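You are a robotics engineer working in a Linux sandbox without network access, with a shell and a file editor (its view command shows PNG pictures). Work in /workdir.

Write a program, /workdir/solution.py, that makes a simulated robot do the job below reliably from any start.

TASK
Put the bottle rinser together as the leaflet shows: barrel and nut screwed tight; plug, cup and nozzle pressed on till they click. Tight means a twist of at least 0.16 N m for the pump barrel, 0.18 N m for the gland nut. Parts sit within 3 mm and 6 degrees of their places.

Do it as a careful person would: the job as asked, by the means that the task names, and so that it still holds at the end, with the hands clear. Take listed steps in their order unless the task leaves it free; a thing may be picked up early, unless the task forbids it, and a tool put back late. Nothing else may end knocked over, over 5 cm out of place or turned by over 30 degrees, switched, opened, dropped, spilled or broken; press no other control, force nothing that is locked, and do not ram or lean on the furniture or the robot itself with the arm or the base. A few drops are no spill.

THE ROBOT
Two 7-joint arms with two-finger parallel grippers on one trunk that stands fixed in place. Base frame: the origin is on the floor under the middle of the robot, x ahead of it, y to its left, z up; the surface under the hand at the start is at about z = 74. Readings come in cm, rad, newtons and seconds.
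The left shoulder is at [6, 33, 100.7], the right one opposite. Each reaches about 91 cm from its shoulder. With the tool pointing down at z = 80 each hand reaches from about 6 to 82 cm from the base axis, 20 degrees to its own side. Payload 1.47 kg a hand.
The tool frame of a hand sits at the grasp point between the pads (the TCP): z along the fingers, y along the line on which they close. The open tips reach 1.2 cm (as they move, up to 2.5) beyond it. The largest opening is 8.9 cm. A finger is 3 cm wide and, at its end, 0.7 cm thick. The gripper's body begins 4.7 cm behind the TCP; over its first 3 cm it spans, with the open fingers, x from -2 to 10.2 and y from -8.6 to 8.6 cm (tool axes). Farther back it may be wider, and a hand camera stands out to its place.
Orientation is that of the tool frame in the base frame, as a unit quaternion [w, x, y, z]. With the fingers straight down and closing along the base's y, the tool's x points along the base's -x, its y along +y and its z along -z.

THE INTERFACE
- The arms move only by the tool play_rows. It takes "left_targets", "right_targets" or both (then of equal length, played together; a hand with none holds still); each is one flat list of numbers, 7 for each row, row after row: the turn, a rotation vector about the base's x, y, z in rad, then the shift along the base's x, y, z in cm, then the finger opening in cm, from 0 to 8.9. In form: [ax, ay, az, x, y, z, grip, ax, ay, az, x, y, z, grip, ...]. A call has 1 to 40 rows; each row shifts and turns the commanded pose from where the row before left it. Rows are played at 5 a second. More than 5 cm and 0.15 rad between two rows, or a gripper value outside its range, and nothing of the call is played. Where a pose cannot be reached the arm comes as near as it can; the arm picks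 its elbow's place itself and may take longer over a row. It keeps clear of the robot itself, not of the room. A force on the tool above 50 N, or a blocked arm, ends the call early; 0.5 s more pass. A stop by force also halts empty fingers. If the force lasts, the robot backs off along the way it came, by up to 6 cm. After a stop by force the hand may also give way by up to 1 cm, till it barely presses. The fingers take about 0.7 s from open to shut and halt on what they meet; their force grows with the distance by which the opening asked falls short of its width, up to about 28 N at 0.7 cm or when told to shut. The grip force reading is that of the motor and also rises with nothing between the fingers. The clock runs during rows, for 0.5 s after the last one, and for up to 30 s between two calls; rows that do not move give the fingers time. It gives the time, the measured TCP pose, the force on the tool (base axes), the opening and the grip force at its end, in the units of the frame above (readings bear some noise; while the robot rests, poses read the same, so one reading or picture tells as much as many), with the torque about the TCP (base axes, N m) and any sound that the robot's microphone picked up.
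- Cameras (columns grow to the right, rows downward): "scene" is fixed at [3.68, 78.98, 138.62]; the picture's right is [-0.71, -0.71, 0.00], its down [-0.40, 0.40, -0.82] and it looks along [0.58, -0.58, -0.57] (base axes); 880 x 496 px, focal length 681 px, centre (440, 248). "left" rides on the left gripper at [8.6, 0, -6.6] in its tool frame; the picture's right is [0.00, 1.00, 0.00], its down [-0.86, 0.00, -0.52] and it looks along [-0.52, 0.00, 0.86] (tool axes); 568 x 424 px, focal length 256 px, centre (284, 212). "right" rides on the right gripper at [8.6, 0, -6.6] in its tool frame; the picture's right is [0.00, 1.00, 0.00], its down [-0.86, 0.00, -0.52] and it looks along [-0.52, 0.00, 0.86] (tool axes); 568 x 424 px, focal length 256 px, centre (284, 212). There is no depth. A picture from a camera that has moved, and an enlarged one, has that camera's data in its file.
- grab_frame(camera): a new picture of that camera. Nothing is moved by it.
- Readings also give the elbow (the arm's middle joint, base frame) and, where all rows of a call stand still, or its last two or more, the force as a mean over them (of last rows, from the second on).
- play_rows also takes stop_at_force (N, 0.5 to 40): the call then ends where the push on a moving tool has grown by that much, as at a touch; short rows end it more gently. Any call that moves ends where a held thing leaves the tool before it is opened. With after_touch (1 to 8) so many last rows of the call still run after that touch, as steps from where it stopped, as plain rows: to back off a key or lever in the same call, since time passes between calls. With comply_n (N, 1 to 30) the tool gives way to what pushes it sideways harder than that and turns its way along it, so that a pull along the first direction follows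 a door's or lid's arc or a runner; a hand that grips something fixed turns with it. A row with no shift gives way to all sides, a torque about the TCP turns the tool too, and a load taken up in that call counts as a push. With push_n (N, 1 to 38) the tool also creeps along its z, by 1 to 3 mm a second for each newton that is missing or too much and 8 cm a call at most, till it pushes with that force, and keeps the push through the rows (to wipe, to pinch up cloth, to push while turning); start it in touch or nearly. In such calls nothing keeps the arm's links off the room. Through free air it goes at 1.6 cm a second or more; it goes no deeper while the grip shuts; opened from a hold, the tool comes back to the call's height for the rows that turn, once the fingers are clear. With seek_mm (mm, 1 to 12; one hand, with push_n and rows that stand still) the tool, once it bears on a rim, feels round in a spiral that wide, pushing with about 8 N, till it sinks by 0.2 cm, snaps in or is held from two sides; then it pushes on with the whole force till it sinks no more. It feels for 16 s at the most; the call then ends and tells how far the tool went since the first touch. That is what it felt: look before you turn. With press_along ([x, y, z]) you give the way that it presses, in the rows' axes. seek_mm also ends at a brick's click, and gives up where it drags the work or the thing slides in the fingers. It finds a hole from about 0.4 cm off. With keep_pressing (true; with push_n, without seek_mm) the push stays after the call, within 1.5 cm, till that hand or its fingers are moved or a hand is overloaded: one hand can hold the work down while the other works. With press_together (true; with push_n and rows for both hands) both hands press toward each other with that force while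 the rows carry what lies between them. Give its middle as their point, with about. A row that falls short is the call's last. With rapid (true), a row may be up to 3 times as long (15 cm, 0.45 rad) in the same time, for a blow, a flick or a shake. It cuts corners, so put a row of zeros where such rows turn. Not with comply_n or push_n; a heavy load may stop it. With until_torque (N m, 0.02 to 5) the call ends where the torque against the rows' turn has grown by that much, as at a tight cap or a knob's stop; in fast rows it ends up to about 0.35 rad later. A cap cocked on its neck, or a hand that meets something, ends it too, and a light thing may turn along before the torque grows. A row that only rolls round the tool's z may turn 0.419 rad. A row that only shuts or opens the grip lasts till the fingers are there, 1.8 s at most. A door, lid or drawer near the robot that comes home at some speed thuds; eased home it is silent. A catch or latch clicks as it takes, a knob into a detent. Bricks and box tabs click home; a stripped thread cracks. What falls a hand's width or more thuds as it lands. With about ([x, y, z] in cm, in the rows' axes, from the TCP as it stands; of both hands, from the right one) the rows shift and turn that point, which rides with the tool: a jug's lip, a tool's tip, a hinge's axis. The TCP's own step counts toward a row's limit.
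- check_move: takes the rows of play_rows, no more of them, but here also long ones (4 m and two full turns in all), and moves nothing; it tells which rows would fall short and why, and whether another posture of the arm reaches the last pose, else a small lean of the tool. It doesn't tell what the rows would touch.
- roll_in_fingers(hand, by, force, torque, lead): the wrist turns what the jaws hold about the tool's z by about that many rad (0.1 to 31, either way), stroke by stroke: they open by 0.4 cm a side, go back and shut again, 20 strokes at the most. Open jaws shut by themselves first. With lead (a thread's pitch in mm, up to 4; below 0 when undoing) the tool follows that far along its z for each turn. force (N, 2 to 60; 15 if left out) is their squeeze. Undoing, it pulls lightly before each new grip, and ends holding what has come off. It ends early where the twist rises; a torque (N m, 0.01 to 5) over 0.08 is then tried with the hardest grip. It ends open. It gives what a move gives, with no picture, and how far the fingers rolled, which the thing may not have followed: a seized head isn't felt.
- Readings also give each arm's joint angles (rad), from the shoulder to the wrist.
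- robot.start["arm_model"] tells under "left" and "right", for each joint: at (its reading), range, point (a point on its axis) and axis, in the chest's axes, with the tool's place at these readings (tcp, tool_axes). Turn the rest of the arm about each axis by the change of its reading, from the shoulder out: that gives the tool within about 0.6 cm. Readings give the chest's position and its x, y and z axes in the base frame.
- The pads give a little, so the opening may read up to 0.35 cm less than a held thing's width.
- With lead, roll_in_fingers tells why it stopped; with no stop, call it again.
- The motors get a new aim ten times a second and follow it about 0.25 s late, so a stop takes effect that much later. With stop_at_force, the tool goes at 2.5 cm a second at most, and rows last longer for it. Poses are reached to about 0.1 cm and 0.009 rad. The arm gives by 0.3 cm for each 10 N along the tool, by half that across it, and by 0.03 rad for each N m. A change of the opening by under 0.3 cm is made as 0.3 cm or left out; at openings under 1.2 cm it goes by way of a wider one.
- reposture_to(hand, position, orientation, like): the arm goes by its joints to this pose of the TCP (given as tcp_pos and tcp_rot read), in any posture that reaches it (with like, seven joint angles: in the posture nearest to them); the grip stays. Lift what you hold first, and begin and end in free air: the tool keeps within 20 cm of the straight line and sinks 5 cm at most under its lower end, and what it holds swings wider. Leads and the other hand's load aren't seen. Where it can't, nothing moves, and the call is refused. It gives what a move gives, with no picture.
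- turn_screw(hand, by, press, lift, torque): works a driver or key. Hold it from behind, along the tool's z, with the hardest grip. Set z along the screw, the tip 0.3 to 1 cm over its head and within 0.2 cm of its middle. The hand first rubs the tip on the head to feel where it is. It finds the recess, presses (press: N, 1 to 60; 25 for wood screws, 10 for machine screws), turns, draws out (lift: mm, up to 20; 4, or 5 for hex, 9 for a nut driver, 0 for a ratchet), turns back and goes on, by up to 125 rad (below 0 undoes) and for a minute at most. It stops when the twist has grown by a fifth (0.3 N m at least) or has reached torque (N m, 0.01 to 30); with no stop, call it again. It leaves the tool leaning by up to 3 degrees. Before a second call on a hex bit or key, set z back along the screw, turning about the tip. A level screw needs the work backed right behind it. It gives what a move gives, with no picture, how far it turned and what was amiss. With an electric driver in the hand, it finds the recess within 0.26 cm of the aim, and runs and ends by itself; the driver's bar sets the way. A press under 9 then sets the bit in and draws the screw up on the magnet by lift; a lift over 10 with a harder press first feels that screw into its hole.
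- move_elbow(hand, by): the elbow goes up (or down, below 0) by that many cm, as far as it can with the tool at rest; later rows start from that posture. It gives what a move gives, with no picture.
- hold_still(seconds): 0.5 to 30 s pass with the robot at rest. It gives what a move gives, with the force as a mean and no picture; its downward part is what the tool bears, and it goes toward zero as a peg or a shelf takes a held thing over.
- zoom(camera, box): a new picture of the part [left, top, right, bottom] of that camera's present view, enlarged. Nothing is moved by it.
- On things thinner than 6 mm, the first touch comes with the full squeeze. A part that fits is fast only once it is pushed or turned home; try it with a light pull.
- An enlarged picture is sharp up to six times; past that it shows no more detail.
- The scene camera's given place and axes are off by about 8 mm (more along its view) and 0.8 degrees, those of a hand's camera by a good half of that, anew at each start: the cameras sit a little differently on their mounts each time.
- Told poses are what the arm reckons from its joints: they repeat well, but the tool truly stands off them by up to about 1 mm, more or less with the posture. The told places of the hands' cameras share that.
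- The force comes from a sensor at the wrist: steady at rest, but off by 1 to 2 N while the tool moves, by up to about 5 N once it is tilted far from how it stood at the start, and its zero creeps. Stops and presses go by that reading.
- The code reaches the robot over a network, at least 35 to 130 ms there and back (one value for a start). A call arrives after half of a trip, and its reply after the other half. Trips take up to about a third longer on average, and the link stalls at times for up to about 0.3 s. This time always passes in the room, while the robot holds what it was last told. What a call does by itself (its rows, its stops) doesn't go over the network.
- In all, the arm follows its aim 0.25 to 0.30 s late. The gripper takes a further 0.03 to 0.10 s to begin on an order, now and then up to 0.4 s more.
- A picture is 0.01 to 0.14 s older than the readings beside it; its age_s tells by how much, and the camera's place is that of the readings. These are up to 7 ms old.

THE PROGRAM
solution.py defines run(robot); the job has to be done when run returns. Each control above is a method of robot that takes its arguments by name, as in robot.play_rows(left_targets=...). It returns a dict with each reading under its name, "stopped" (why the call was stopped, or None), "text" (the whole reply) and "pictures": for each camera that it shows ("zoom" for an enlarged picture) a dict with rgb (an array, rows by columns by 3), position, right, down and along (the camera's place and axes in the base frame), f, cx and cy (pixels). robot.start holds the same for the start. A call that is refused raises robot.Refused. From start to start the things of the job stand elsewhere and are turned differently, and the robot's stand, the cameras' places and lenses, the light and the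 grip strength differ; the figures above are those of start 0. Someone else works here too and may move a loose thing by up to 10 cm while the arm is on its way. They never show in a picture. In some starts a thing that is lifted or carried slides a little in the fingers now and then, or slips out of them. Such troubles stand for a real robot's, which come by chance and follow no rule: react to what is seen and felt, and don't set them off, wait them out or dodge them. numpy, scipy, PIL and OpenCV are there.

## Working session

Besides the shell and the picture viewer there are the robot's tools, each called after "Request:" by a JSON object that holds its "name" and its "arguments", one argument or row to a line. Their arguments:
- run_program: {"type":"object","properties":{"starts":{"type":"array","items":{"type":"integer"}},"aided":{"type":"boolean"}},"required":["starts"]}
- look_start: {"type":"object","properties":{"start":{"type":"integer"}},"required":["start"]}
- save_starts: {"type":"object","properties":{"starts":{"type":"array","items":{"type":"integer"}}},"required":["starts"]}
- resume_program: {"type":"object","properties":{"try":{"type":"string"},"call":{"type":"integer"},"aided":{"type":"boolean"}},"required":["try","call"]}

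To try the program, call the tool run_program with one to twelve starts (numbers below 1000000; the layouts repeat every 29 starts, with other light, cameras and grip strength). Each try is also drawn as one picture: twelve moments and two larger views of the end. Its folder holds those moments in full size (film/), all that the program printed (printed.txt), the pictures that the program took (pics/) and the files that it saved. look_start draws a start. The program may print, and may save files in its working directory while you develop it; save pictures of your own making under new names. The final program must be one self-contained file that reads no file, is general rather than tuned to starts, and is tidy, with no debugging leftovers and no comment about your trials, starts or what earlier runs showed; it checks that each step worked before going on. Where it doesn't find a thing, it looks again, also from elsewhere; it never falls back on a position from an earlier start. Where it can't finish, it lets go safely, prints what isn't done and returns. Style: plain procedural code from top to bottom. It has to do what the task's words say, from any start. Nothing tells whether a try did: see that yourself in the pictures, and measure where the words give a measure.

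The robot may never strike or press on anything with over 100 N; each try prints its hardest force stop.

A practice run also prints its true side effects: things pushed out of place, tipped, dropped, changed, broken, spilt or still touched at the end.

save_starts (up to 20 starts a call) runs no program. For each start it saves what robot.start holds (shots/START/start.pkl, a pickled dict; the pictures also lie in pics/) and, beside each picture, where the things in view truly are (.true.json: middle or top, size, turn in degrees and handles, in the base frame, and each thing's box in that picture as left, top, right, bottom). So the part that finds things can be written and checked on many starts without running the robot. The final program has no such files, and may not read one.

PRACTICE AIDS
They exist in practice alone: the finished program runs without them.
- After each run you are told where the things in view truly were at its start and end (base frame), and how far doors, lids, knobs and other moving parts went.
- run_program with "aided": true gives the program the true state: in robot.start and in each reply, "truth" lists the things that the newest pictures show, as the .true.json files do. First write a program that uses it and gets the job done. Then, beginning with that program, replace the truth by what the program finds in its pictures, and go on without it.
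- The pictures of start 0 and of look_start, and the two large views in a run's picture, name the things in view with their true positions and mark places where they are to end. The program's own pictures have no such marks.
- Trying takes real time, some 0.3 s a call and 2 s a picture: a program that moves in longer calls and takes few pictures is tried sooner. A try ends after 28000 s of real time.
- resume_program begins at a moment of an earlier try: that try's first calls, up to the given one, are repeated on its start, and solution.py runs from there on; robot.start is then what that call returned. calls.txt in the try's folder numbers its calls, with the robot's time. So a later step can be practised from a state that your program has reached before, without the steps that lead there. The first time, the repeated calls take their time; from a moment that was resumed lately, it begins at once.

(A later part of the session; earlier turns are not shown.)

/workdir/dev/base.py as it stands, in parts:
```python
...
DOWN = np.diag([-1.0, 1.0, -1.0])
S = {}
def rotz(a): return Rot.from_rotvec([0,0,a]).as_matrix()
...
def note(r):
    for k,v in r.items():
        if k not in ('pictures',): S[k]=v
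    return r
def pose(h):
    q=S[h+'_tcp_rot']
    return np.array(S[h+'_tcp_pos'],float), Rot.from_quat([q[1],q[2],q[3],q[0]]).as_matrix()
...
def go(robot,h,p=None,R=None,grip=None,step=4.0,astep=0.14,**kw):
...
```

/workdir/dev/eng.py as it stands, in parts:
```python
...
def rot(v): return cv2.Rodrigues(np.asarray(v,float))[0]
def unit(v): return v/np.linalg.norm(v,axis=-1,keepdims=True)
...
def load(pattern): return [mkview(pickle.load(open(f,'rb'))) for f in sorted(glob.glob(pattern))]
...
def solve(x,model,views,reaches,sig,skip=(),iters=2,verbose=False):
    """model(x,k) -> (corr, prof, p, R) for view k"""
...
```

View /workdir/tmp/a.png

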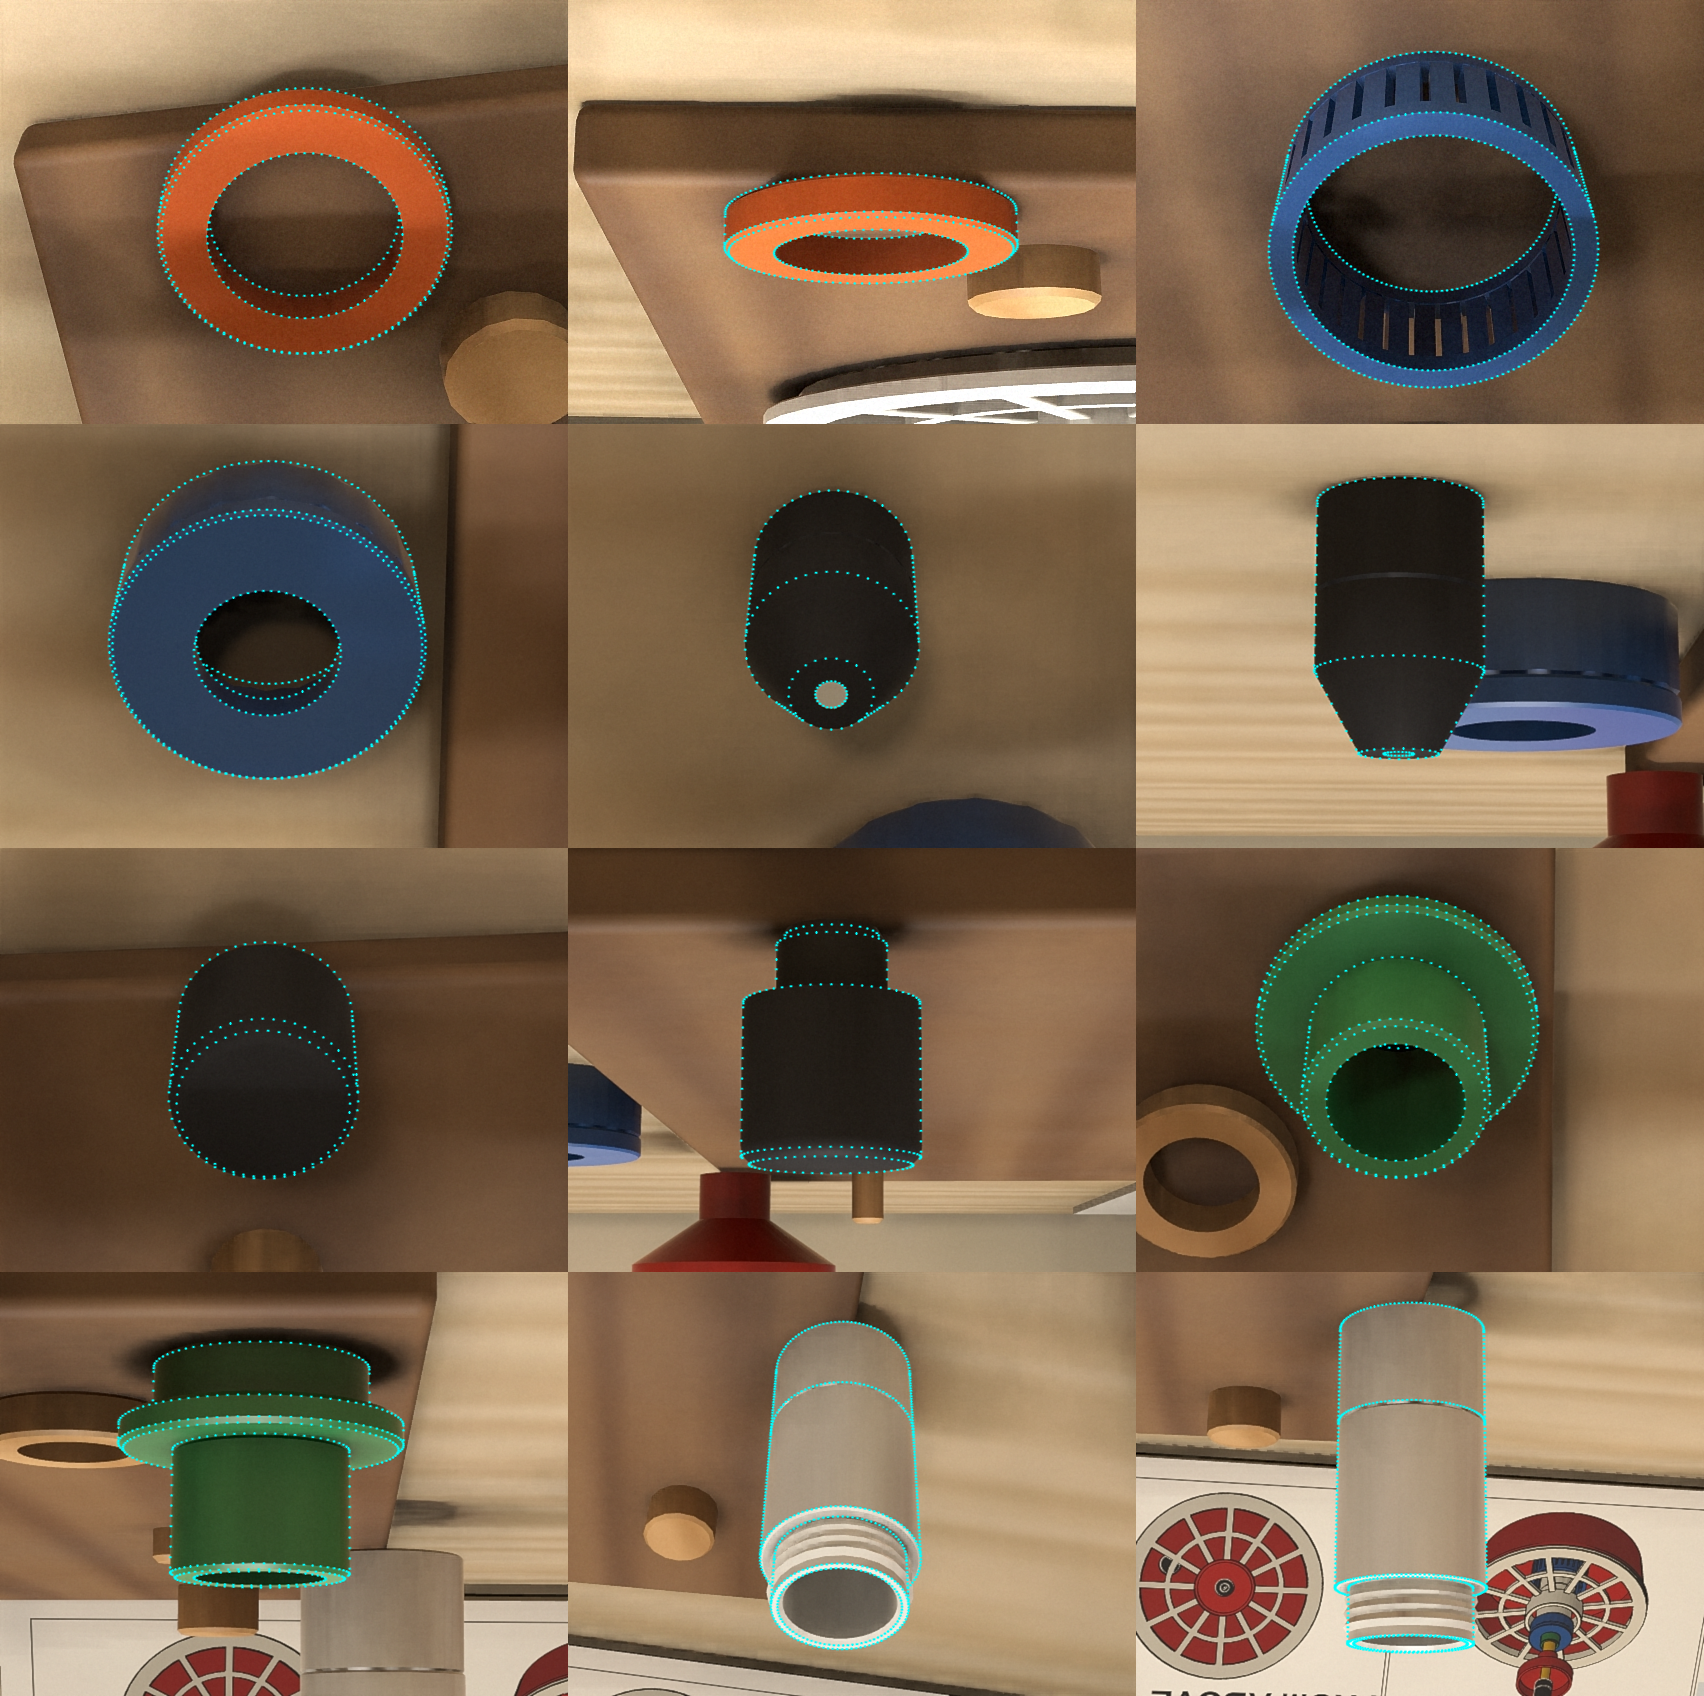

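View /workdir/tmp/b.png

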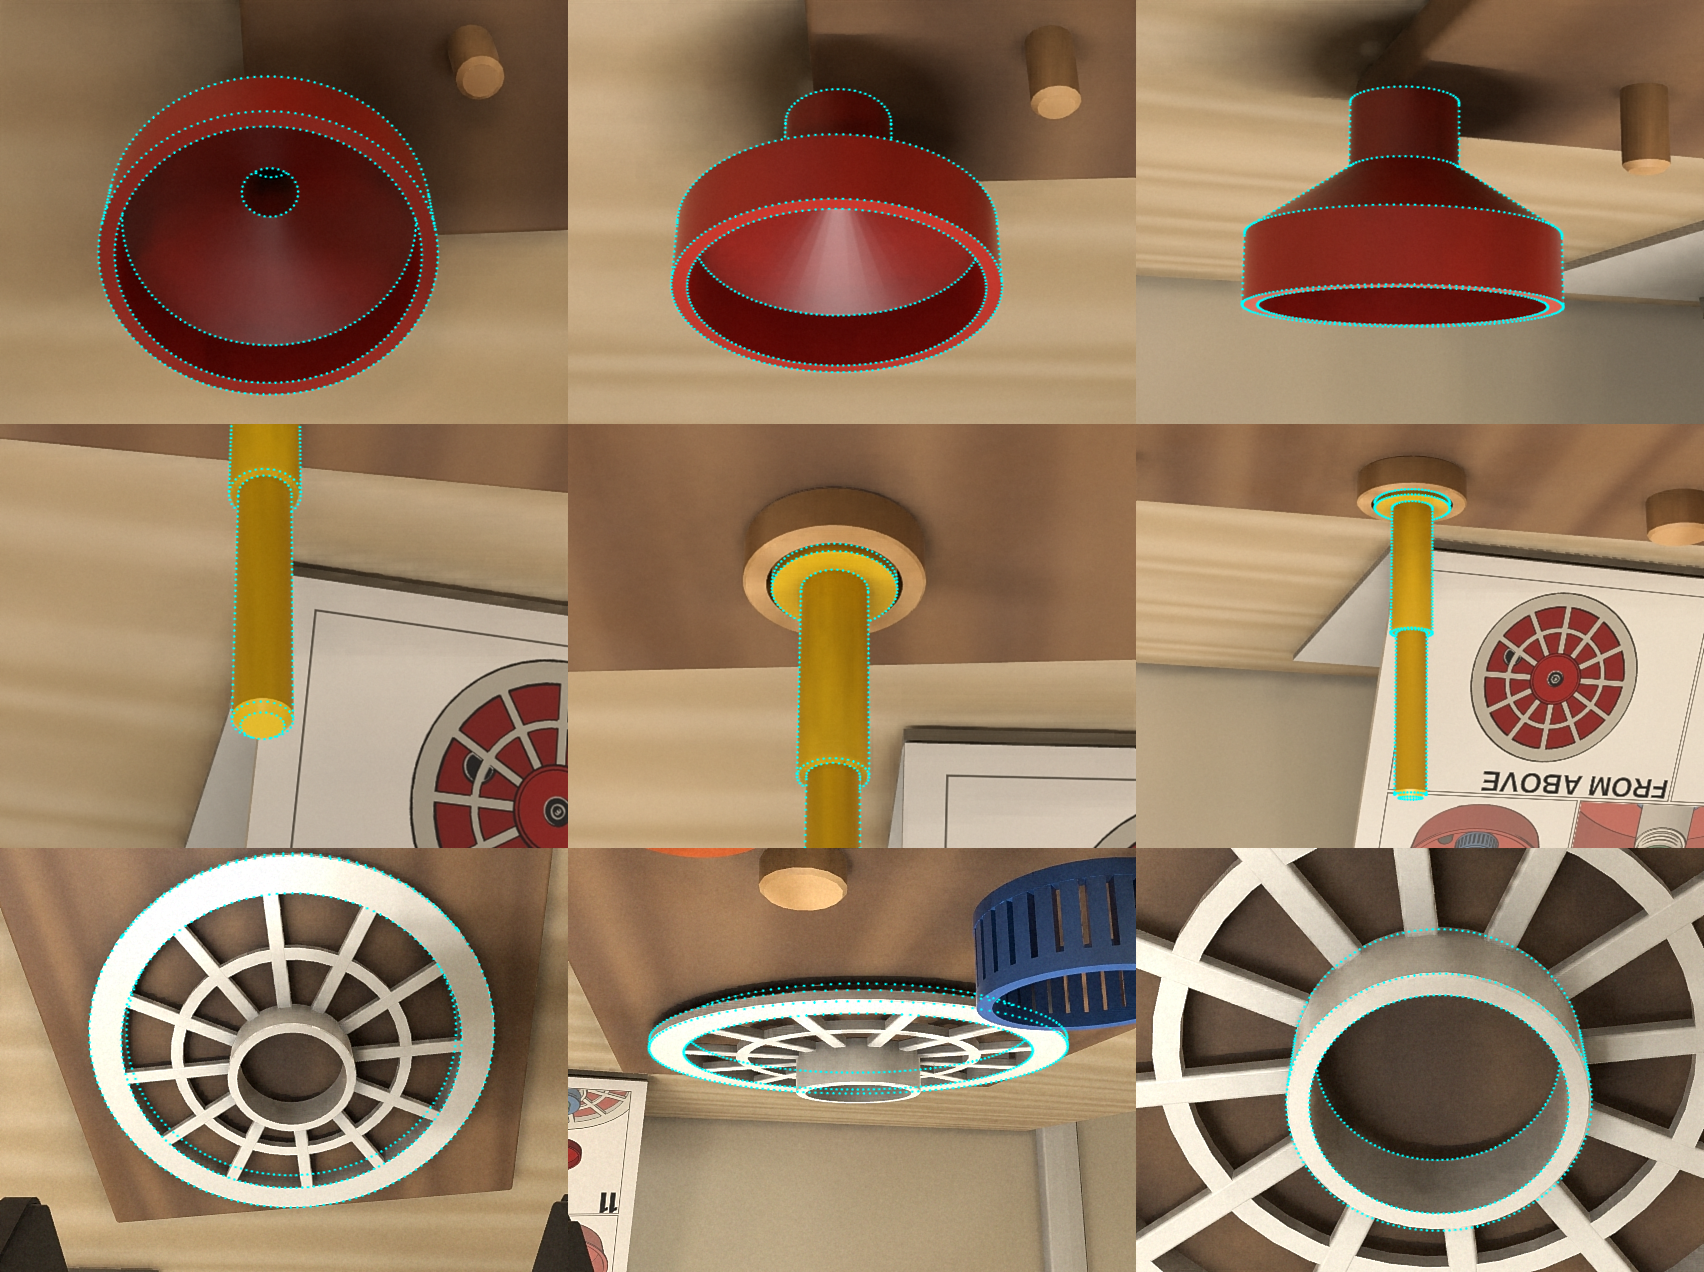

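View /workdir/tmp/c.png

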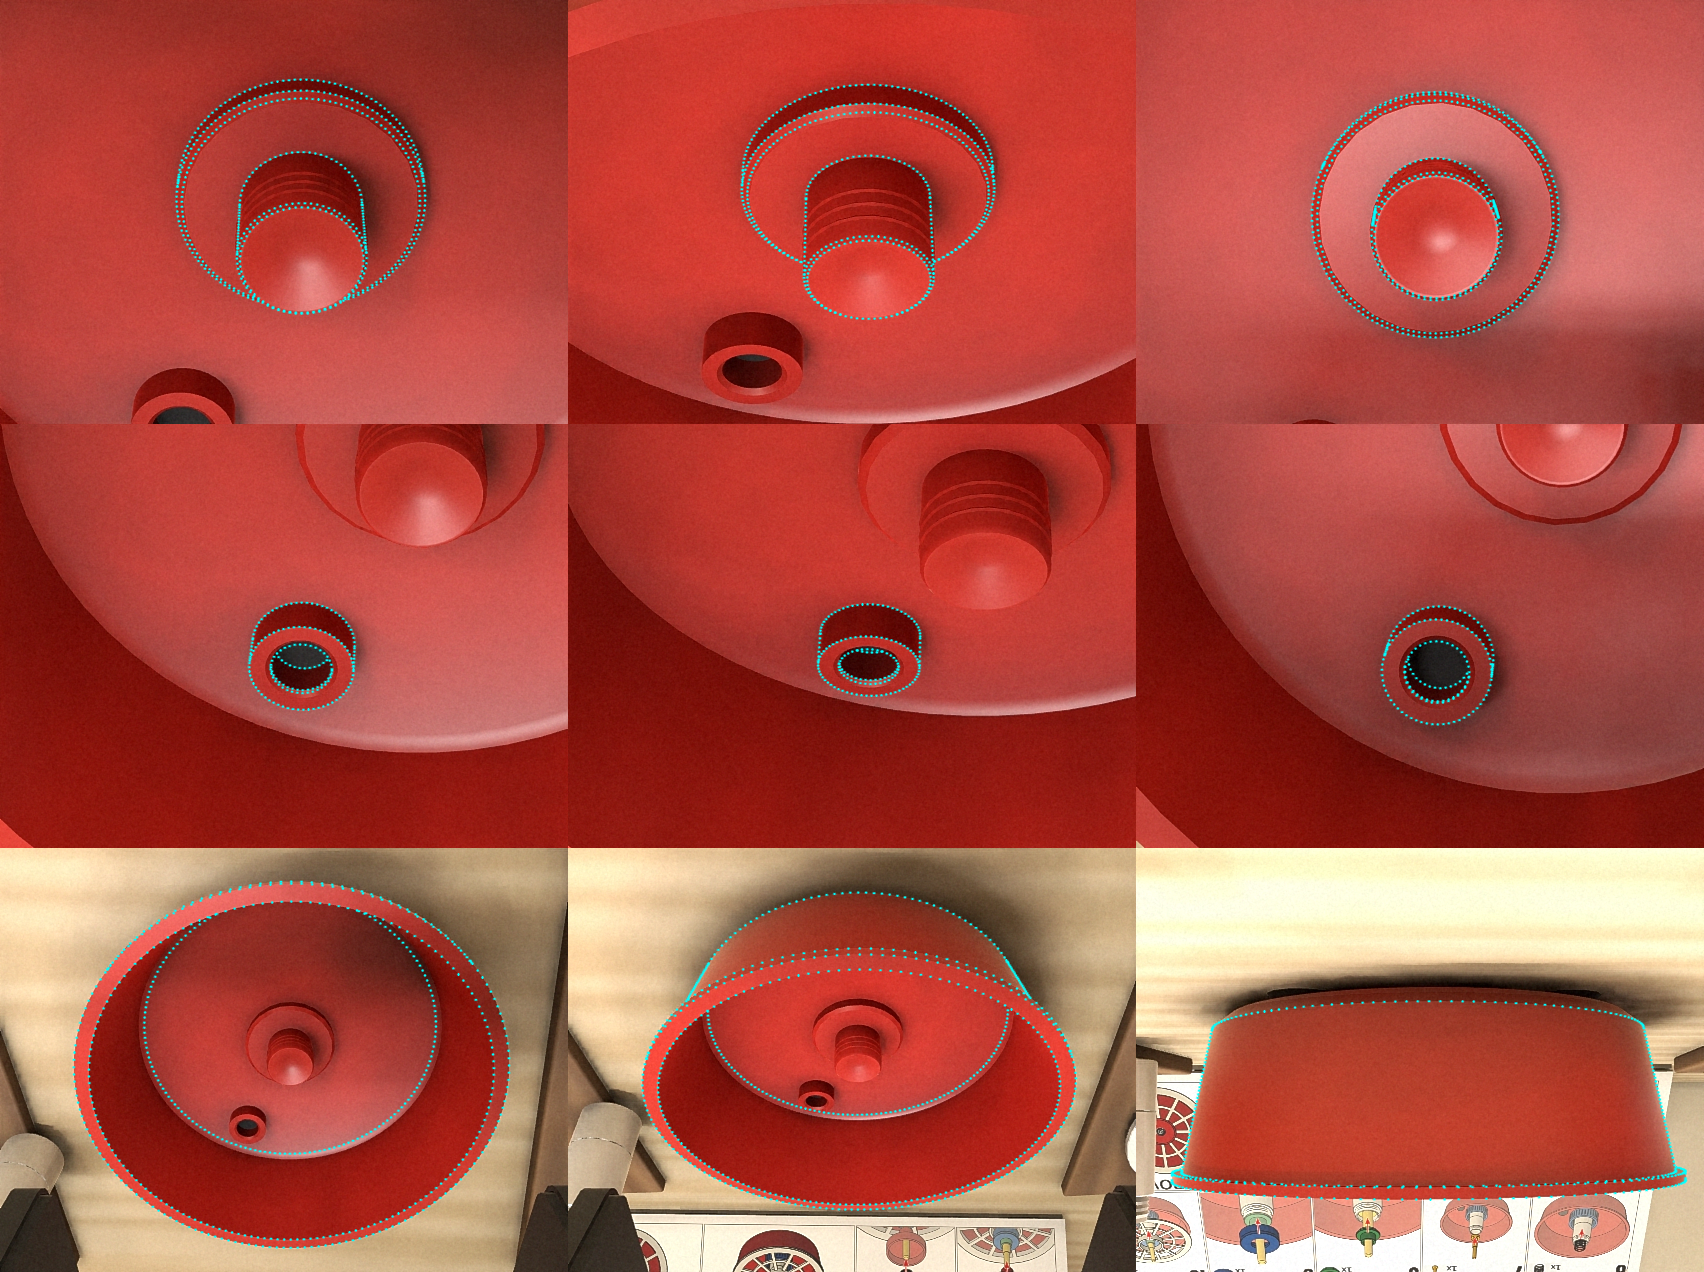

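```bash
cd /workdir; cat > dev/k1.py <<'EOF'
import sys; sys.path.insert(0,'/workdir/dev')
from eng import *
import os
s=pickle.load(open('/workdir/runs/005_start0/start.pkl','rb'))
M=s['arm_model']; C0=np.array(s['chest position']); CA=np.array(s['chest axes']).T
def fk(h,q):
    m=M[h]; R=CA.copy(); t=C0.copy(); pts=[];ax=[]
    for P,a,d in zip(np.array(m['point']),np.array(m['axis']),np.array(q)-m['at']):
        pts.append(t+R@P); ax.append(R@a); Q=rot(unit(a)*d); t=t+R@(P-Q@P); R=R@Q
    return t+R@m['tcp'],R@np.array(m['tool_axes']).T,np.array(pts),np.array(ax)
fs=sorted(glob.glob('/workdir/runs/005_start0/*_[lr]*_?.pkl'),key=os.path.getmtime)
for f in fs:
    n=os.path.basename(f)
    if n.split('_')[0] in('boss','hub','rodtop','rodfoot') or n.startswith('drain_l'): continue
    h='left' if 'left' in n else 'right'; st=pickle.load(open(f,'rb'))['state']; q=st[h+'_joint angles']
    p,R,pts,ax=fk(h,q)
    u=unit(pts[4]-pts[0]); e=pts[3]-pts[0]; e-=u*(e@u); up=unit(np.array([0,0,1])-u*u[2])
    print(n[:-4].ljust(24),np.array(st[h+'_tcp_pos']).round(0),np.array(q).round(2),'fkerr',np.linalg.norm(p-st[h+'_tcp_pos']).round(2),'swivel',np.degrees(np.arctan2(np.cross(up,e)@u,e@up)).round(0),'ext',np.linalg.norm(pts[4]-pts[0]).round(1))
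EOF
python3 dev/k1.py | awk 'NR%2==1 || /nut|barrel|plunger/' | cut -c1-140
```

```text
rinser_bowl_left_0       [55. 24. 93.] [ 0.9   0.18 -0.75  2.    0.14  1.02 -3.06] fkerr 0.05 swivel 7.0 ext 45.4
rinser_bowl_left_2       [61. 24. 93.] [ 0.26  0.66 -0.17  1.18  0.14  1.67 -3.05] fkerr 0.05 swivel 6.0 ext 60.0
rinser_bowl_left_4       [60. 19. 93.] [ 0.58  0.34 -0.37  1.75  0.13  1.09 -1.4 ] fkerr 0.07 swivel 7.0 ext 50.8
rinser_bowl_left_6       [62. 21. 93.] [ 0.57  0.33 -0.44  1.78  0.24  0.98 -0.76] fkerr 0.06 swivel 8.0 ext 50.1
rinser_bowl_left_8       [ 60.  14. 100.] [ 0.67  0.34 -0.4   1.53  0.13  1.3  -1.32] fkerr 0.04 swivel 8.0 ext 54.9
seal_ring_left_0         [50. 39. 82.] [ 1.75 -0.49 -1.86  2.29 -0.67  0.82 -2.8 ] fkerr 0.05 swivel -27.0 ext 38.2
seal_ring_left_2         [48. 42. 82.] [ 1.48 -0.42 -1.83  2.46 -0.07  0.52 -1.39] fkerr 0.04 swivel -23.0 ext 33.7
strainer_ring_left_0     [51. 49. 85.] [ 1.56 -0.68 -1.78  2.12 -0.81  1.03 -2.92] fkerr 0.05 swivel -39.0 ext 42.4
strainer_ring_left_2     [50. 51. 85.] [ 1.46 -0.54 -1.93  2.19 -0.2   0.75 -1.42] fkerr 0.06 swivel -29.0 ext 40.7
drip_grid_left_0         [61. 49. 92.] [ 1.99 -0.74 -1.96  1.63 -0.71  1.27 -2.97] fkerr 0.04 swivel -41.0 ext 53.1
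drip_grid_left_2         [66. 48. 93.] [ 2.19 -0.8  -2.2   1.34 -0.35  1.28 -1.48] fkerr 0.04 swivel -37.0 ext 57.9
gland_nut_right_0        [ 65. -18.  84.] [ 2.64 -0.89 -2.11  1.57 -0.82  1.16 -2.44] fkerr 0.04 swivel 43.0 ext 54.2
gland_nut_right_1        [ 61. -18.  82.] [ 2.48 -0.6  -2.18  2.1  -1.23  0.56 -1.98] fkerr 0.09 swivel 28.0 ext 43.1
gland_nut_right_2        [ 67. -19.  87.] [ 3.05 -1.34 -1.71  0.55 -1.18  1.98 -2.64] fkerr 0.02 swivel 79.0 ext 64.7
gland_nut_right_3        [ 65. -18.  84.] [ 2.52 -1.29 -1.66  1.52 -1.28  1.5  -1.49] fkerr 0.06 swivel 75.0 ext 55.1
gland_nut_right_4        [ 65. -18.  84.] [ 2.54 -1.24 -1.71  1.49 -1.23  1.46 -0.73] fkerr 0.12 swivel 71.0 ext 55.5
gland_nut_right_5        [ 65. -20.  83.] [ 2.33 -1.37 -1.63  1.59 -1.16  1.32 -0.84] fkerr 0.04 swivel 79.0 ext 53.9
gland_nut_right_6        [ 64. -20.  83.] [ 2.24 -1.21 -1.71  1.84 -1.28  1.07  0.09] fkerr 0.07 swivel 69.0 ext 48.9
gland_nut_right_7        [ 65. -13.  92.] [ 2.7  -1.13 -1.68  1.3  -1.12  1.59 -0.72] fkerr 0.11 swivel 69.0 ext 58.4
gland_nut_right_8        [ 59. -16.  81.] [ 2.42 -0.99 -1.83  2.22 -2.02  1.25 -1.12] fkerr 0.06 swivel 54.0 ext 39.9
spray_nozzle_right_1     [ 59. -19.  82.] [ 2.46 -1.   -1.82  1.86 -1.28  1.33 -1.02] fkerr 0.05 swivel 55.0 ext 48.5
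spray_nozzle_right_3     [ 55. -20.  80.] [ 2.05 -0.92 -1.8   2.48 -2.32  0.92 -1.26] fkerr 0.08 swivel 51.0 ext 33.1
bottle_cup_right_1       [ 68. -15.  87.] [ 2.48 -0.99 -1.85  1.76 -1.41  1.   -2.05] fkerr 0.1 swivel 54.0 ext 50.5
bottle_cup_right_3       [ 65. -19.  83.] [ 2.16 -1.05 -1.93  2.08 -2.19  0.5  -1.84] fkerr 0.07 swivel 55.0 ext 43.5
plunger_right_0          [64. -5. 94.] [ 2.77 -0.92 -1.84  1.5  -1.06  1.24 -2.31] fkerr 0.07 swivel 53.0 ext 55.5
plunger_right_1          [61. -3. 91.] [ 2.7  -0.75 -1.9   1.85 -1.34  0.96 -1.78] fkerr 0.04 swivel 42.0 ext 48.7
plunger_right_2          [65.  1. 93.] [ 3.06 -1.23 -1.57  1.18 -1.53  1.69 -1.59] fkerr 0.06 swivel 79.0 ext 60.1
pump_barrel_right_0      [60.  8. 91.] [ 3.05 -1.28 -1.54  1.34 -1.52  1.56 -2.07] fkerr 0.06 swivel 81.0 ext 57.9
pump_barrel_right_1      [57.  9. 89.] [ 2.98 -1.24 -1.61  1.66 -1.74  1.48 -1.62] fkerr 0.03 swivel 74.0 ext 52.6
pump_barrel_right_2      [58. 10. 90.] [ 3.06 -1.28 -1.57  1.54 -1.74  1.56 -1.58] fkerr 0.04 swivel 78.0 ext 54.8
pump_barrel_right_3      [58. 10. 90.] [ 3.06 -1.29 -1.57  1.52 -1.73  1.57 -1.6 ] fkerr 0.07 swivel 79.0 ext 55.1
guide_bush_right_0       [51.  7. 83.] [ 2.96 -1.41 -1.54  1.55 -1.4   1.6  -1.77] fkerr 0.06 swivel 84.0 ext 54.5
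guide_bush_right_2       [49.  4. 83.] [ 2.59 -1.24 -1.68  2.04 -1.48  0.99  0.46] fkerr 0.08 swivel 70.0 ext 44.4
spring_right_0           [51.  2. 84.] [ 2.81 -1.19 -1.67  1.7  -1.2   1.43 -1.82] fkerr 0.03 swivel 69.0 ext 51.8
spring_right_2           [49. -1. 84.] [ 2.46 -0.96 -1.78  2.15 -1.24  0.74  0.32] fkerr 0.14 swivel 53.0 ext 41.8
drain_plug_right_0       [ 50. -12.  83.] [ 2.34 -1.01 -1.66  2.07 -1.1   1.25 -1.97] fkerr 0.04 swivel 59.0 ext 43.7
drain_plug_right_2       [ 48. -15.  83.] [ 1.99 -0.65 -1.76  2.46 -0.92  0.44 -0.11] fkerr 0.1 swivel 37.0 ext 33.6
```

```bash
cd /workdir; python3 - <<'EOF'
import pickle,numpy as np
for i,px in ((0,[(640,496),(800,320)]),(7,[(636,496),(742,40)]),(11,[(540,496),(710,150)]),(8,[(560,496),(740,80)])):
    p=pickle.load(open(f'shots/{i}/start.pkl','rb'))['pictures']['scene']
    for u,v in px:
        d=p['along']+p['right']*(u-p['cx'])/p['f']+p['down']*(v-p['cy'])/p['f']
        print(i,(p['position']+d*(74-p['position'][2])/d[2]).round(1))
EOF
cat > dev/kin.py <<'EOF'
M={}
def init_arm(s):
    M.update(s['arm_model']); M['C0']=np.array(s['chest position']); M['CA']=np.array(s['chest axes']).T
def fk(h,q):
    m=M[h]; R=M['CA'].copy(); t=M['C0'].copy(); pts=[];ax=[]
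    for P,a,d in zip(np.array(m['point']),np.array(m['axis']),np.array(q)-m['at']):
        pts.append(t+R@P); ax.append(R@a); Q=rot(unit(a)*d); t=t+R@(P-Q@P); R=R@Q
    return t+R@m['tcp'],R@np.array(m['tool_axes']).T,np.array(pts),np.array(ax)
def rvec(R): return Rot.from_matrix(R).as_rotvec()
def ik(h,p,R):
    sh=M['C0']+M[h]['point'][0]; sg=M[h]['axis'][0][2]
    w=p-24*R[:,2]-sh
    q=np.array([sg*np.arctan2(w[1],w[0]),0.4,0,1.6,0,1.1,0.])
    R0=fk(h,q)[1]; q[6]=sg*np.arctan2(R[:,0]@R0[:,1],R[:,0]@R0[:,0])
    for it in range(60):
        p0,R0,pts,ax=fk(h,q); e=np.r_[p-p0,20*rvec(R@R0.T)]
        if np.abs(e).max()<0.005: break
        J=np.r_[np.cross(ax,p0-pts).T,20*ax.T]; J[:,2]=0
        d=J.T@np.linalg.solve(J@J.T+0.5*np.eye(6),e); q+=d*min(1,0.4/np.abs(d).max())
    q[6]=(q[6]+np.pi)%(2*np.pi)-np.pi
    return q,np.abs(e).max()
def quat(R):
    q=Rot.from_matrix(R).as_quat(); return [float(q[3]),float(q[0]),float(q[1]),float(q[2])]
def Q(h): return np.array(S[h+'_joint angles'])
def post(robot,h,p,R):
    p=np.array(p,float); q,e=ik(h,p,R); t0=S['time']; q0=Q(h)
    r=note(robot.reposture_to(hand=h,position=[float(x) for x in p],orientation=quat(R),like=[float(x) for x in q]))
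    p1,R1=pose(h)
    print('post',h,'dt',round(S['time']-t0,1),'maxdq',np.abs(q-q0).max().round(2),'want',q.round(2),e.round(3),'got',Q(h).round(2),'err',(p1-p).round(2),np.degrees(rvec(R1@R.T)).round(2),r['stopped'])
    return r
def Y(deg): return rotz(np.radians(deg))@DOWN
def show(r,h):
    print(' | '.join(l for l in r['text'].split('\n') if not l.startswith(('chest','left' if h=='right' else 'right')) and 'elbow' not in l and 'joint' not in l))
EOF
cat > dev/e4.py <<'EOF'
def run(robot):
    note(robot.start); init_arm(robot.start)
    r=post(robot,'right',[40,-25,100],Y(-30)); print(r['text'])
    for p,y in (([65,-18,95],-45),([65,-18,82],-45),([65,-18,95],-45),([50,6,95],-45),([50,6,84],-90),([50,6,95],-180),([50,-25,95],-90),([70,-25,95],-60),([40,-5,95],0),([40,-30,100],-45)):
        go(robot,'right',p,Y(y)); print('    ',Q('right').round(2),ik('right',*pose('right'))[0].round(2))
    post(robot,'right',[65,-10,95],Y(-120))
    post(robot,'right',[35,-35,100],Y(-45))
    B=np.array([59.65,23.6,74.1])
    post(robot,'left',B+[0,0,20],Y(45))
    go(robot,'left',grip=4)
    go(robot,'left',B+[0,0,6]); go(robot,'left',B+[0,0,4.2],step=1,stop_at_force=5)
    show(robot.hold_still(seconds=1),'left')
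    show(go(robot,'left',grip=0),'left')
    show(robot.hold_still(seconds=1),'left')
    show(go(robot,'left',B+[0,0,5.2],step=0.2,stop_at_force=10),'left')
    show(note(robot.hold_still(seconds=1)),'left')
    robot.grab_frame(camera='scene')
    if S['left_contact_force'][2]>-8:
        go(robot,'left',B+[0,0,10],step=1)
        go(robot,'left',[42,23,84],step=2); go(robot,'left',[40,3,84],Y(20),step=2)
        show(note(robot.hold_still(seconds=1)),'left')
        robot.grab_frame(camera='scene')
        show(go(robot,'left',[40,3,78],step=1,stop_at_force=4),'left')
    go(robot,'left',grip=4)
    go(robot,'left',pose('left')[0]+[0,0,16])
    robot.grab_frame(camera='scene')
EOF
cat dev/eng.py dev/base.py dev/kin.py dev/e4.py > solution.py
```

```text
0 [20.6 31.2 74. ]
0 [ 20.  -10.9  74. ]
7 [22.  42.4 74. ]
7 [ 25.5 -82.9  74. ]
11 [27.1 47.5 74. ]
11 [ 25.8 -55.3  74. ]
8 [15.2 44.3 74. ]
8 [  22.1 -110.3   74. ]
```

Request:
{"name": "run_program", "arguments": {
  "starts": [0]
}}

```text
start 0: the program ran to its end; ended at 58 s after 32 calls; force stops 0; side effects: none; picture: runs/006_start0/film.png
truly, at the start (base frame, cm): rinser bowl middle [59.6, 23.6, 77.0], turned -3.0 degrees; strainer ring middle [51.6, 49.2, 76.2], turned -166.0 degrees; seal ring middle [49.5, 39.2, 75.2], turned 151.0 degrees; valve ball middle [50.3, -6.5, 75.7], turned 16.0 degrees; spring middle [50.8, 1.6, 77.2], turned 90.0 degrees; plunger middle [72.9, -3.1, 79.7], turned 92.0 degrees; guide bush middle [50.4, 6.7, 76.1], turned 131.0 degrees; drip grid middle [66.2, 48.6, 76.2], turned 96.0 degrees; drain plug middle [49.4, -12.5, 76.2], turned 104.0 degrees; pump barrel middle [66.8, 9.0, 78.7], turned -173.0 degrees; gland nut middle [65.2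, -18.5, 74.8], turned -101.0 degrees; bottle cup middle [75.4, -15.1, 76.8], turned -84.0 degrees; spray nozzle middle [59.9, -20.1, 75.3], turned -49.0 degrees; pump board middle [62.9, -3.6, 75.2], turned -88.0 degrees; muslin middle [35.0, -48.3, 75.9], its own corners [[25.5, -52.3, 74.1], [29.8, -45.0, 74.1], [40.3, -45.8, 74.1], [34.4, -55.4, 74.2]], 23% lying open
truly, at the end (base frame, cm): rinser bowl middle [40.0, 3.0, 77.0], turned -28.0 degrees; strainer ring middle [51.6, 49.2, 76.2], turned -166.0 degrees; seal ring middle [49.5, 39.2, 75.2], turned 151.0 degrees; valve ball middle [50.3, -6.5, 75.7], turned 16.0 degrees; spring middle [50.8, 1.6, 77.2], turned 90.0 degrees; plunger middle [72.9, -3.1, 79.7], turned 92.0 degrees; guide bush middle [50.4, 6.7, 76.1], turned 131.0 degrees; drip grid middle [66.2, 48.6, 76.2], turned 96.0 degrees; drain plug middle [49.4, -12.5, 76.2], turned 104.0 degrees; pump barrel middle [66.8, 9.0, 78.7], turned -173.0 degrees; gland nut middle [65.2, -18.5, 74.8], turned -101.0 degrees; bottle cup middle [75.4, -15.1, 76.8], turned -84.0 degrees; spray nozzle middle [59.9, -20.1, 75.3], turned -49.0 degrees; muslin middle [35.0, -48.3, 75.9], its own corners [[25.5, -52.3, 74.1], [29.8, -45.0, 74.1], [40.3, -45.8, 74.1], [34.4, -55.4, 74.2]], 23% lying open; pump board middle [62.9, -3.6, 75.2], turned -88.0 degrees; blue glass cloth middle [52.6, -50.7, 76.0], its own corners [[52.3, -51.0, 74.1], [57.0, -39.0, 75.8], [57.8, -43.5, 77.1], [42.7, -56.3, 74.1]], 22% lying open
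 left_tcp_pos: [59.63, 23.57, 78.32] | left_tcp_rot: [-0.001, -0.383, 0.924, 0.0] | left_contact_force: [0.5, -0.2, 0.2] | left_mean force: [-0.11, 0.15, 0.29] | left_torque: [-0.02, -0.04, 0.0] | left_finger_gap: 2.2 | left_finger_force: 28.3
time: 41.0 | left_tcp_pos: [59.63, 23.56, 78.32] | left_tcp_rot: [0.0, -0.383, 0.924, -0.001] | left_contact_force: [0.3, -0.1, 0.1] | left_mean force: [-0.33, 0.11, 0.59] | left_torque: [-0.1, -0.1, 0.01] | left_finger_gap: 2.2 | left_finger_force: 27.5
left t 42.6 at [59.59 23.66 79.28] err [-0.06  0.06 -0.02] [-0.15  0.06  0.  ] gap 2.2 F [0.3, -0.5, -1.6]
time: 42.6 | left_tcp_pos: [59.59, 23.66, 79.28] | left_tcp_rot: [-0.002, -0.383, 0.924, -0.001] | left_contact_force: [0.3, -0.5, -1.6] | left_torque: [0.07, 0.06, -0.01] | left_finger_gap: 2.2 | left_finger_force: 27.6
time: 44.1 | left_tcp_pos: [59.62, 23.65, 79.31] | left_tcp_rot: [-0.001, -0.383, 0.924, -0.001] | left_contact_force: [-0.1, -0.4, -1.7] | left_mean force: [0.07, -0.43, -1.66] | left_torque: [0.07, 0.0, -0.01] | left_finger_gap: 2.2 | left_finger_force: 27.4
left t 45.8 at [59.73 23.58 84.08] err [ 0.08 -0.02 -0.02] [-0.04  0.11 -0.  ] gap 2.2 F [0.4, -0.3, -2.5]
left t 48.2 at [41.95 23.09 83.99] err [-0.05  0.09 -0.01] [ 0.09 -0.21  0.  ] gap 2.2 F [-0.2, -0.1, -1.7]
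left t 50.9 at [39.97  2.89 83.97] err [-0.03 -0.11 -0.03] [ 0.04 -0.23 -0.08] gap 2.2 F [0.4, -0.3, -1.8]
time: 52.5 | left_tcp_pos: [39.96, 2.93, 84.0] | left_tcp_rot: [0.002, -0.173, 0.985, 0.0] | left_contact_force: [-0.4, -0.3, -2.1] | left_mean force: [-0.04, -0.13, -1.9] | left_torque: [0.05, -0.05, -0.01] | left_finger_gap: 2.2 | left_finger_force: 28.5
STOP stopped in row 7 (left hand): the force on the tool changed by as much as was asked; the commanded pose now lies on the row's line, as far along as the tool got
left t 55.7 at [40.02  3.   78.32] err [0.02 0.   0.32] [0. 0. 0.] gap 2.2 F [0.4, -0.2, -1.4]
time: 55.7 | left_tcp_pos: [40.02, 3.0, 78.32] | left_tcp_rot: [0.002, -0.173, 0.985, 0.0] | left_contact_force: [0.4, -0.2, -1.4] | left_torque: [0.03, 0.06, 0.0] | left_finger_gap: 2.2 | left_finger_force: 28.5 | stopped in row 7 (left hand): the force on the tool changed by as much as was asked; the commanded pose now lies on the row's line, as far along as the tool got
left t 56.7 at [40.03  2.99 78.33] err [ 0.01 -0.01  0.01] [0. 0. 0.] gap 4.04 F [0.3, -0.3, 0.3]
left t 58.1 at [40.03  3.02 94.29] err [ 0.    0.03 -0.04] [0. 0. 0.] gap 4.04 F [0.2, -0.3, 0.0]
```

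```bash
cd /workdir; head -c 5000 runs/006*/printed.txt; cat runs/006*/calls.txt | tail -3
```

```text
post right dt 2.1 maxdq 1.22 want [ 0.23 -0.43  0.    2.36 -0.    1.21 -2.39] 0.001 got [ 0.25 -0.43 -0.02  2.36 -0.01  1.21 -2.38] err [ 0.    0.01 -0.03] [-0.03 -0.11  0.09] None
time: 2.1
left_tcp_pos: [38.28, 26.04, 110.24]
left_tcp_rot: [0.0, -0.001, 1.0, 0.001]
left_contact_force: [-0.1, -0.5, 0.2]
left_torque: [0.09, 0.0, 0.0]
left_finger_gap: 8.88
left_finger_force: 0.0
left_joint angles: [1.11, -0.651, -0.606, 2.1, -0.353, 1.6, -2.545]
left_elbow: [2.31, 47.2, 126.59]
right_tcp_pos: [40.0, -24.99, 99.97]
right_tcp_rot: [0.001, 0.258, 0.966, 0.0]
right_contact_force: [0.1, 0.3, 0.3]
right_torque: [-0.04, 0.02, -0.01]
right_finger_gap: 8.88
right_finger_force: 0.1
right_joint angles: [0.251, -0.431, -0.016, 2.363, -0.009, 1.21, -2.381]
right_elbow: [-1.21, -34.88, 129.5]
chest position: [0.01, -0.01, 100.7]
chest axes: [[1.0, 0.0, 0.0], [0.0, 1.0, 0.0], [0.0, 0.0, 1.0]]
right t 4.2 at [ 64.97 -17.97  94.94] err [-0.03  0.03 -0.06] [ 0.13  0.32 -0.18] gap 8.88 F [0.6, 0.2, -0.3]
     [ 0.25  0.49 -0.    1.42  0.    1.23 -2.11] [ 0.25  0.49  0.    1.42  0.    1.23 -2.11]
right t 5.8 at [ 65.01 -18.09  82.12] err [ 0.01 -0.09  0.12] [ 0.04  0.11 -0.18] gap 8.88 F [0.0, 0.1, 0.0]
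     [ 0.24  0.62  0.01  1.6  -0.01  0.92 -2.1 ] [ 0.25  0.62  0.    1.6   0.    0.92 -2.11]
right t 7.1 at [ 64.95 -17.98  94.91] err [-0.05  0.02 -0.09] [-0.22 -0.53  0.33] gap 8.88 F [0.1, 0.1, -0.4]
     [ 0.23  0.48  0.03  1.44 -0.02  1.21 -2.1 ] [ 0.25  0.48  0.    1.45 -0.01  1.21 -2.11]
right t 9.3 at [50.08  6.04 95.08] err [0.08 0.04 0.08] [ 0.11 -0.04 -0.18] gap 8.88 F [-0.1, 0.5, -0.2]
     [ 0.61  0.42  0.14  1.54 -0.06  1.18 -1.59] [ 0.72  0.41  0.    1.54  0.    1.18 -1.63]
right t 11.1 at [50.03  5.95 84.04] err [ 0.03 -0.05  0.04] [ 0.41  0.08 -0.16] gap 8.88 F [-0.1, -0.2, 0.5]
     [ 0.7   0.52  0.03  1.7  -0.01  0.91 -0.84] [ 0.72  0.52  0.    1.7   0.01  0.91 -0.85]
right t 14.1 at [50.01  6.   94.93] err [ 0.01  0.   -0.07] [0.23 0.23 0.11] gap 8.88 F [0.1, 0.0, -0.2]
     [ 0.92  0.42 -0.24  1.54  0.11  1.18  0.65] [0.72 0.41 0.   1.55 0.01 1.18 0.72]
right t 17.1 at [ 49.95 -24.96  95.01] err [-0.05  0.04  0.01] [ 0.41 -0.08  0.16] gap 8.88 F [0.0, 0.0, 0.0]
     [ 0.54 -0.06 -0.35  2.16 -0.02  1.04 -1.38] [ 0.18 -0.06  0.    2.16  0.01  1.04 -1.4 ]
right t 19.6 at [ 70.05 -25.02  95.11] err [ 0.05 -0.02  0.11] [-0.02 -0.26 -0.1 ] gap 8.88 F [0.3, -0.1, 0.0]
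     [ 0.34  0.67 -0.34  1.18  0.21  1.32 -2.08] [ 0.12  0.64  0.    1.19 -0.    1.31 -1.97]
right t 23.0 at [40.11 -5.09 94.89] err [ 0.11 -0.09 -0.11] [ 0.   -0.23  0.  ] gap 8.88 F [-0.3, 0.2, -0.1]
     [ 0.71 -0.08 -0.02  2.18 -0.    1.03 -2.45] [ 0.69 -0.08  0.    2.18 -0.    1.03 -2.45]
right t 25.8 at [ 39.92 -29.95 100.02] err [-0.08  0.05  0.02] [0.   0.   0.33] gap 8.88 F [0.2, 0.3, 0.1]
     [ 0.44 -0.48 -0.3   2.38 -0.14  1.23 -2.14] [ 0.09 -0.46  0.    2.39 -0.    1.22 -2.27]
post right dt 2.4 maxdq 1.46 want [ 0.37  0.59  0.    1.27 -0.    1.28 -0.68] 0.0 got [ 0.36  0.59  0.01  1.27 -0.    1.28 -0.68] err [ 0.02  0.04 -0.02] [0.1  0.06 0.1 ] None
post right dt 2.7 maxdq 1.75 want [-0.07 -0.65  0.    2.52 -0.    1.28 -2.42] 0.0 got [-0.03 -0.65 -0.03  2.52 -0.02  1.27 -2.41] err [-0.03  0.02  0.  ] [ 0.12 -0.3   0.08] None
post left dt 1.9 maxdq 0.93 want [ 0.17  0.27  0.    1.78  0.    1.1  -2.18] 0.001 got [ 0.16  0.27  0.02  1.77 -0.    1.1  -2.18] err [ 0.05 -0.03 -0.04] [-0.04  0.11  0.03] None
left t 33.9 at [59.7  23.63 94.08] err [0.   0.06 0.02] [-0.11 -0.04  0.  ] gap 3.96 F [0.0, -0.2, 0.2]
left t 35.5 at [59.61 23.56 80.1 ] err [-0.04 -0.04  0.  ] [-0.04  0.11 -0.  ] gap 3.96 F [0.1, -0.1, 0.4]
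left t 36.8 at [59.62 23.56 78.29] err [-0.03 -0.04 -0.01] [0. 0. 0.] gap 3.96 F [0.1, -0.1, -0.2]
time: 38.3 | left_tcp_pos: [59.63, 23.56, 78.33] | left_tcp_rot: [-0.001, -0.383, 0.924, -0.001] | left_contact_force: [0.2, -0.1, -0.2] | left_mean force: [0.16, -0.14, -0.11] | left_torque: [0.0, 0.04, -0.01] | left_finger_gap: 3.96 | left_finger_force: 0.1
left t 39.5 at [59.63 23.57 78.32] err [0.01 0.01 0.03] [ 0.15 -0.06 -0.  ] gap 2.2 F [0.5, -0.2, 0.2]
time: 39.5 | left_tcp_pos: [59.63, 23.57, 78.32] | left_tcp_rot: [-0.001, -0.383, 0.924, 0.0] | left_contact_force: [0.5, -0.2, 0.2] | left_mean force: [-0.11, 0.15, 0.29] | left_torque: [-0.02, -0.04, 0.0] | left_finger_gap: 2.2 | left_finger_force: 28.3
time: 41.0 | left_tcp_pos: [59.63, 23.56, 78.32] | left_tcp_rot: [0.0, -0.383, 0.924, -0.001] | left_contact_force: [0.3, -0.1, 0.1] | left_mean force: [-0.33, 0.11, 0.59] | left_torque: [-0.1, -0.1, 0.01] | left_finger_gap: 2.2 | left_finger_force: 27.5
left t 42.6 at [59.59 23.66 79.28] err [-0.06  0.06 -0.02] [-0.15  0.06  0.  ] gap 2.2 F [0.3, -0.5, -1.6]
time: 42.6 | left_tcp_pos: [59.59, 23.66, 79.28] | left_tcp_rot: [-0.002, -0.383, 0.924, -0.001] | left_contact_force: [0.3, -0.5, -1.6] | left_torque: [0.07, 0.06, -0.01] | left_finger_gap: 2.2 | left_finger_force: 27.6
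time: 44.1 | left_tcp_pos: [59.62, 23.65, 79.31] | left30 56.7 s play_rows
31 58.1 s play_rows
32 58.1 s grab_frame
```

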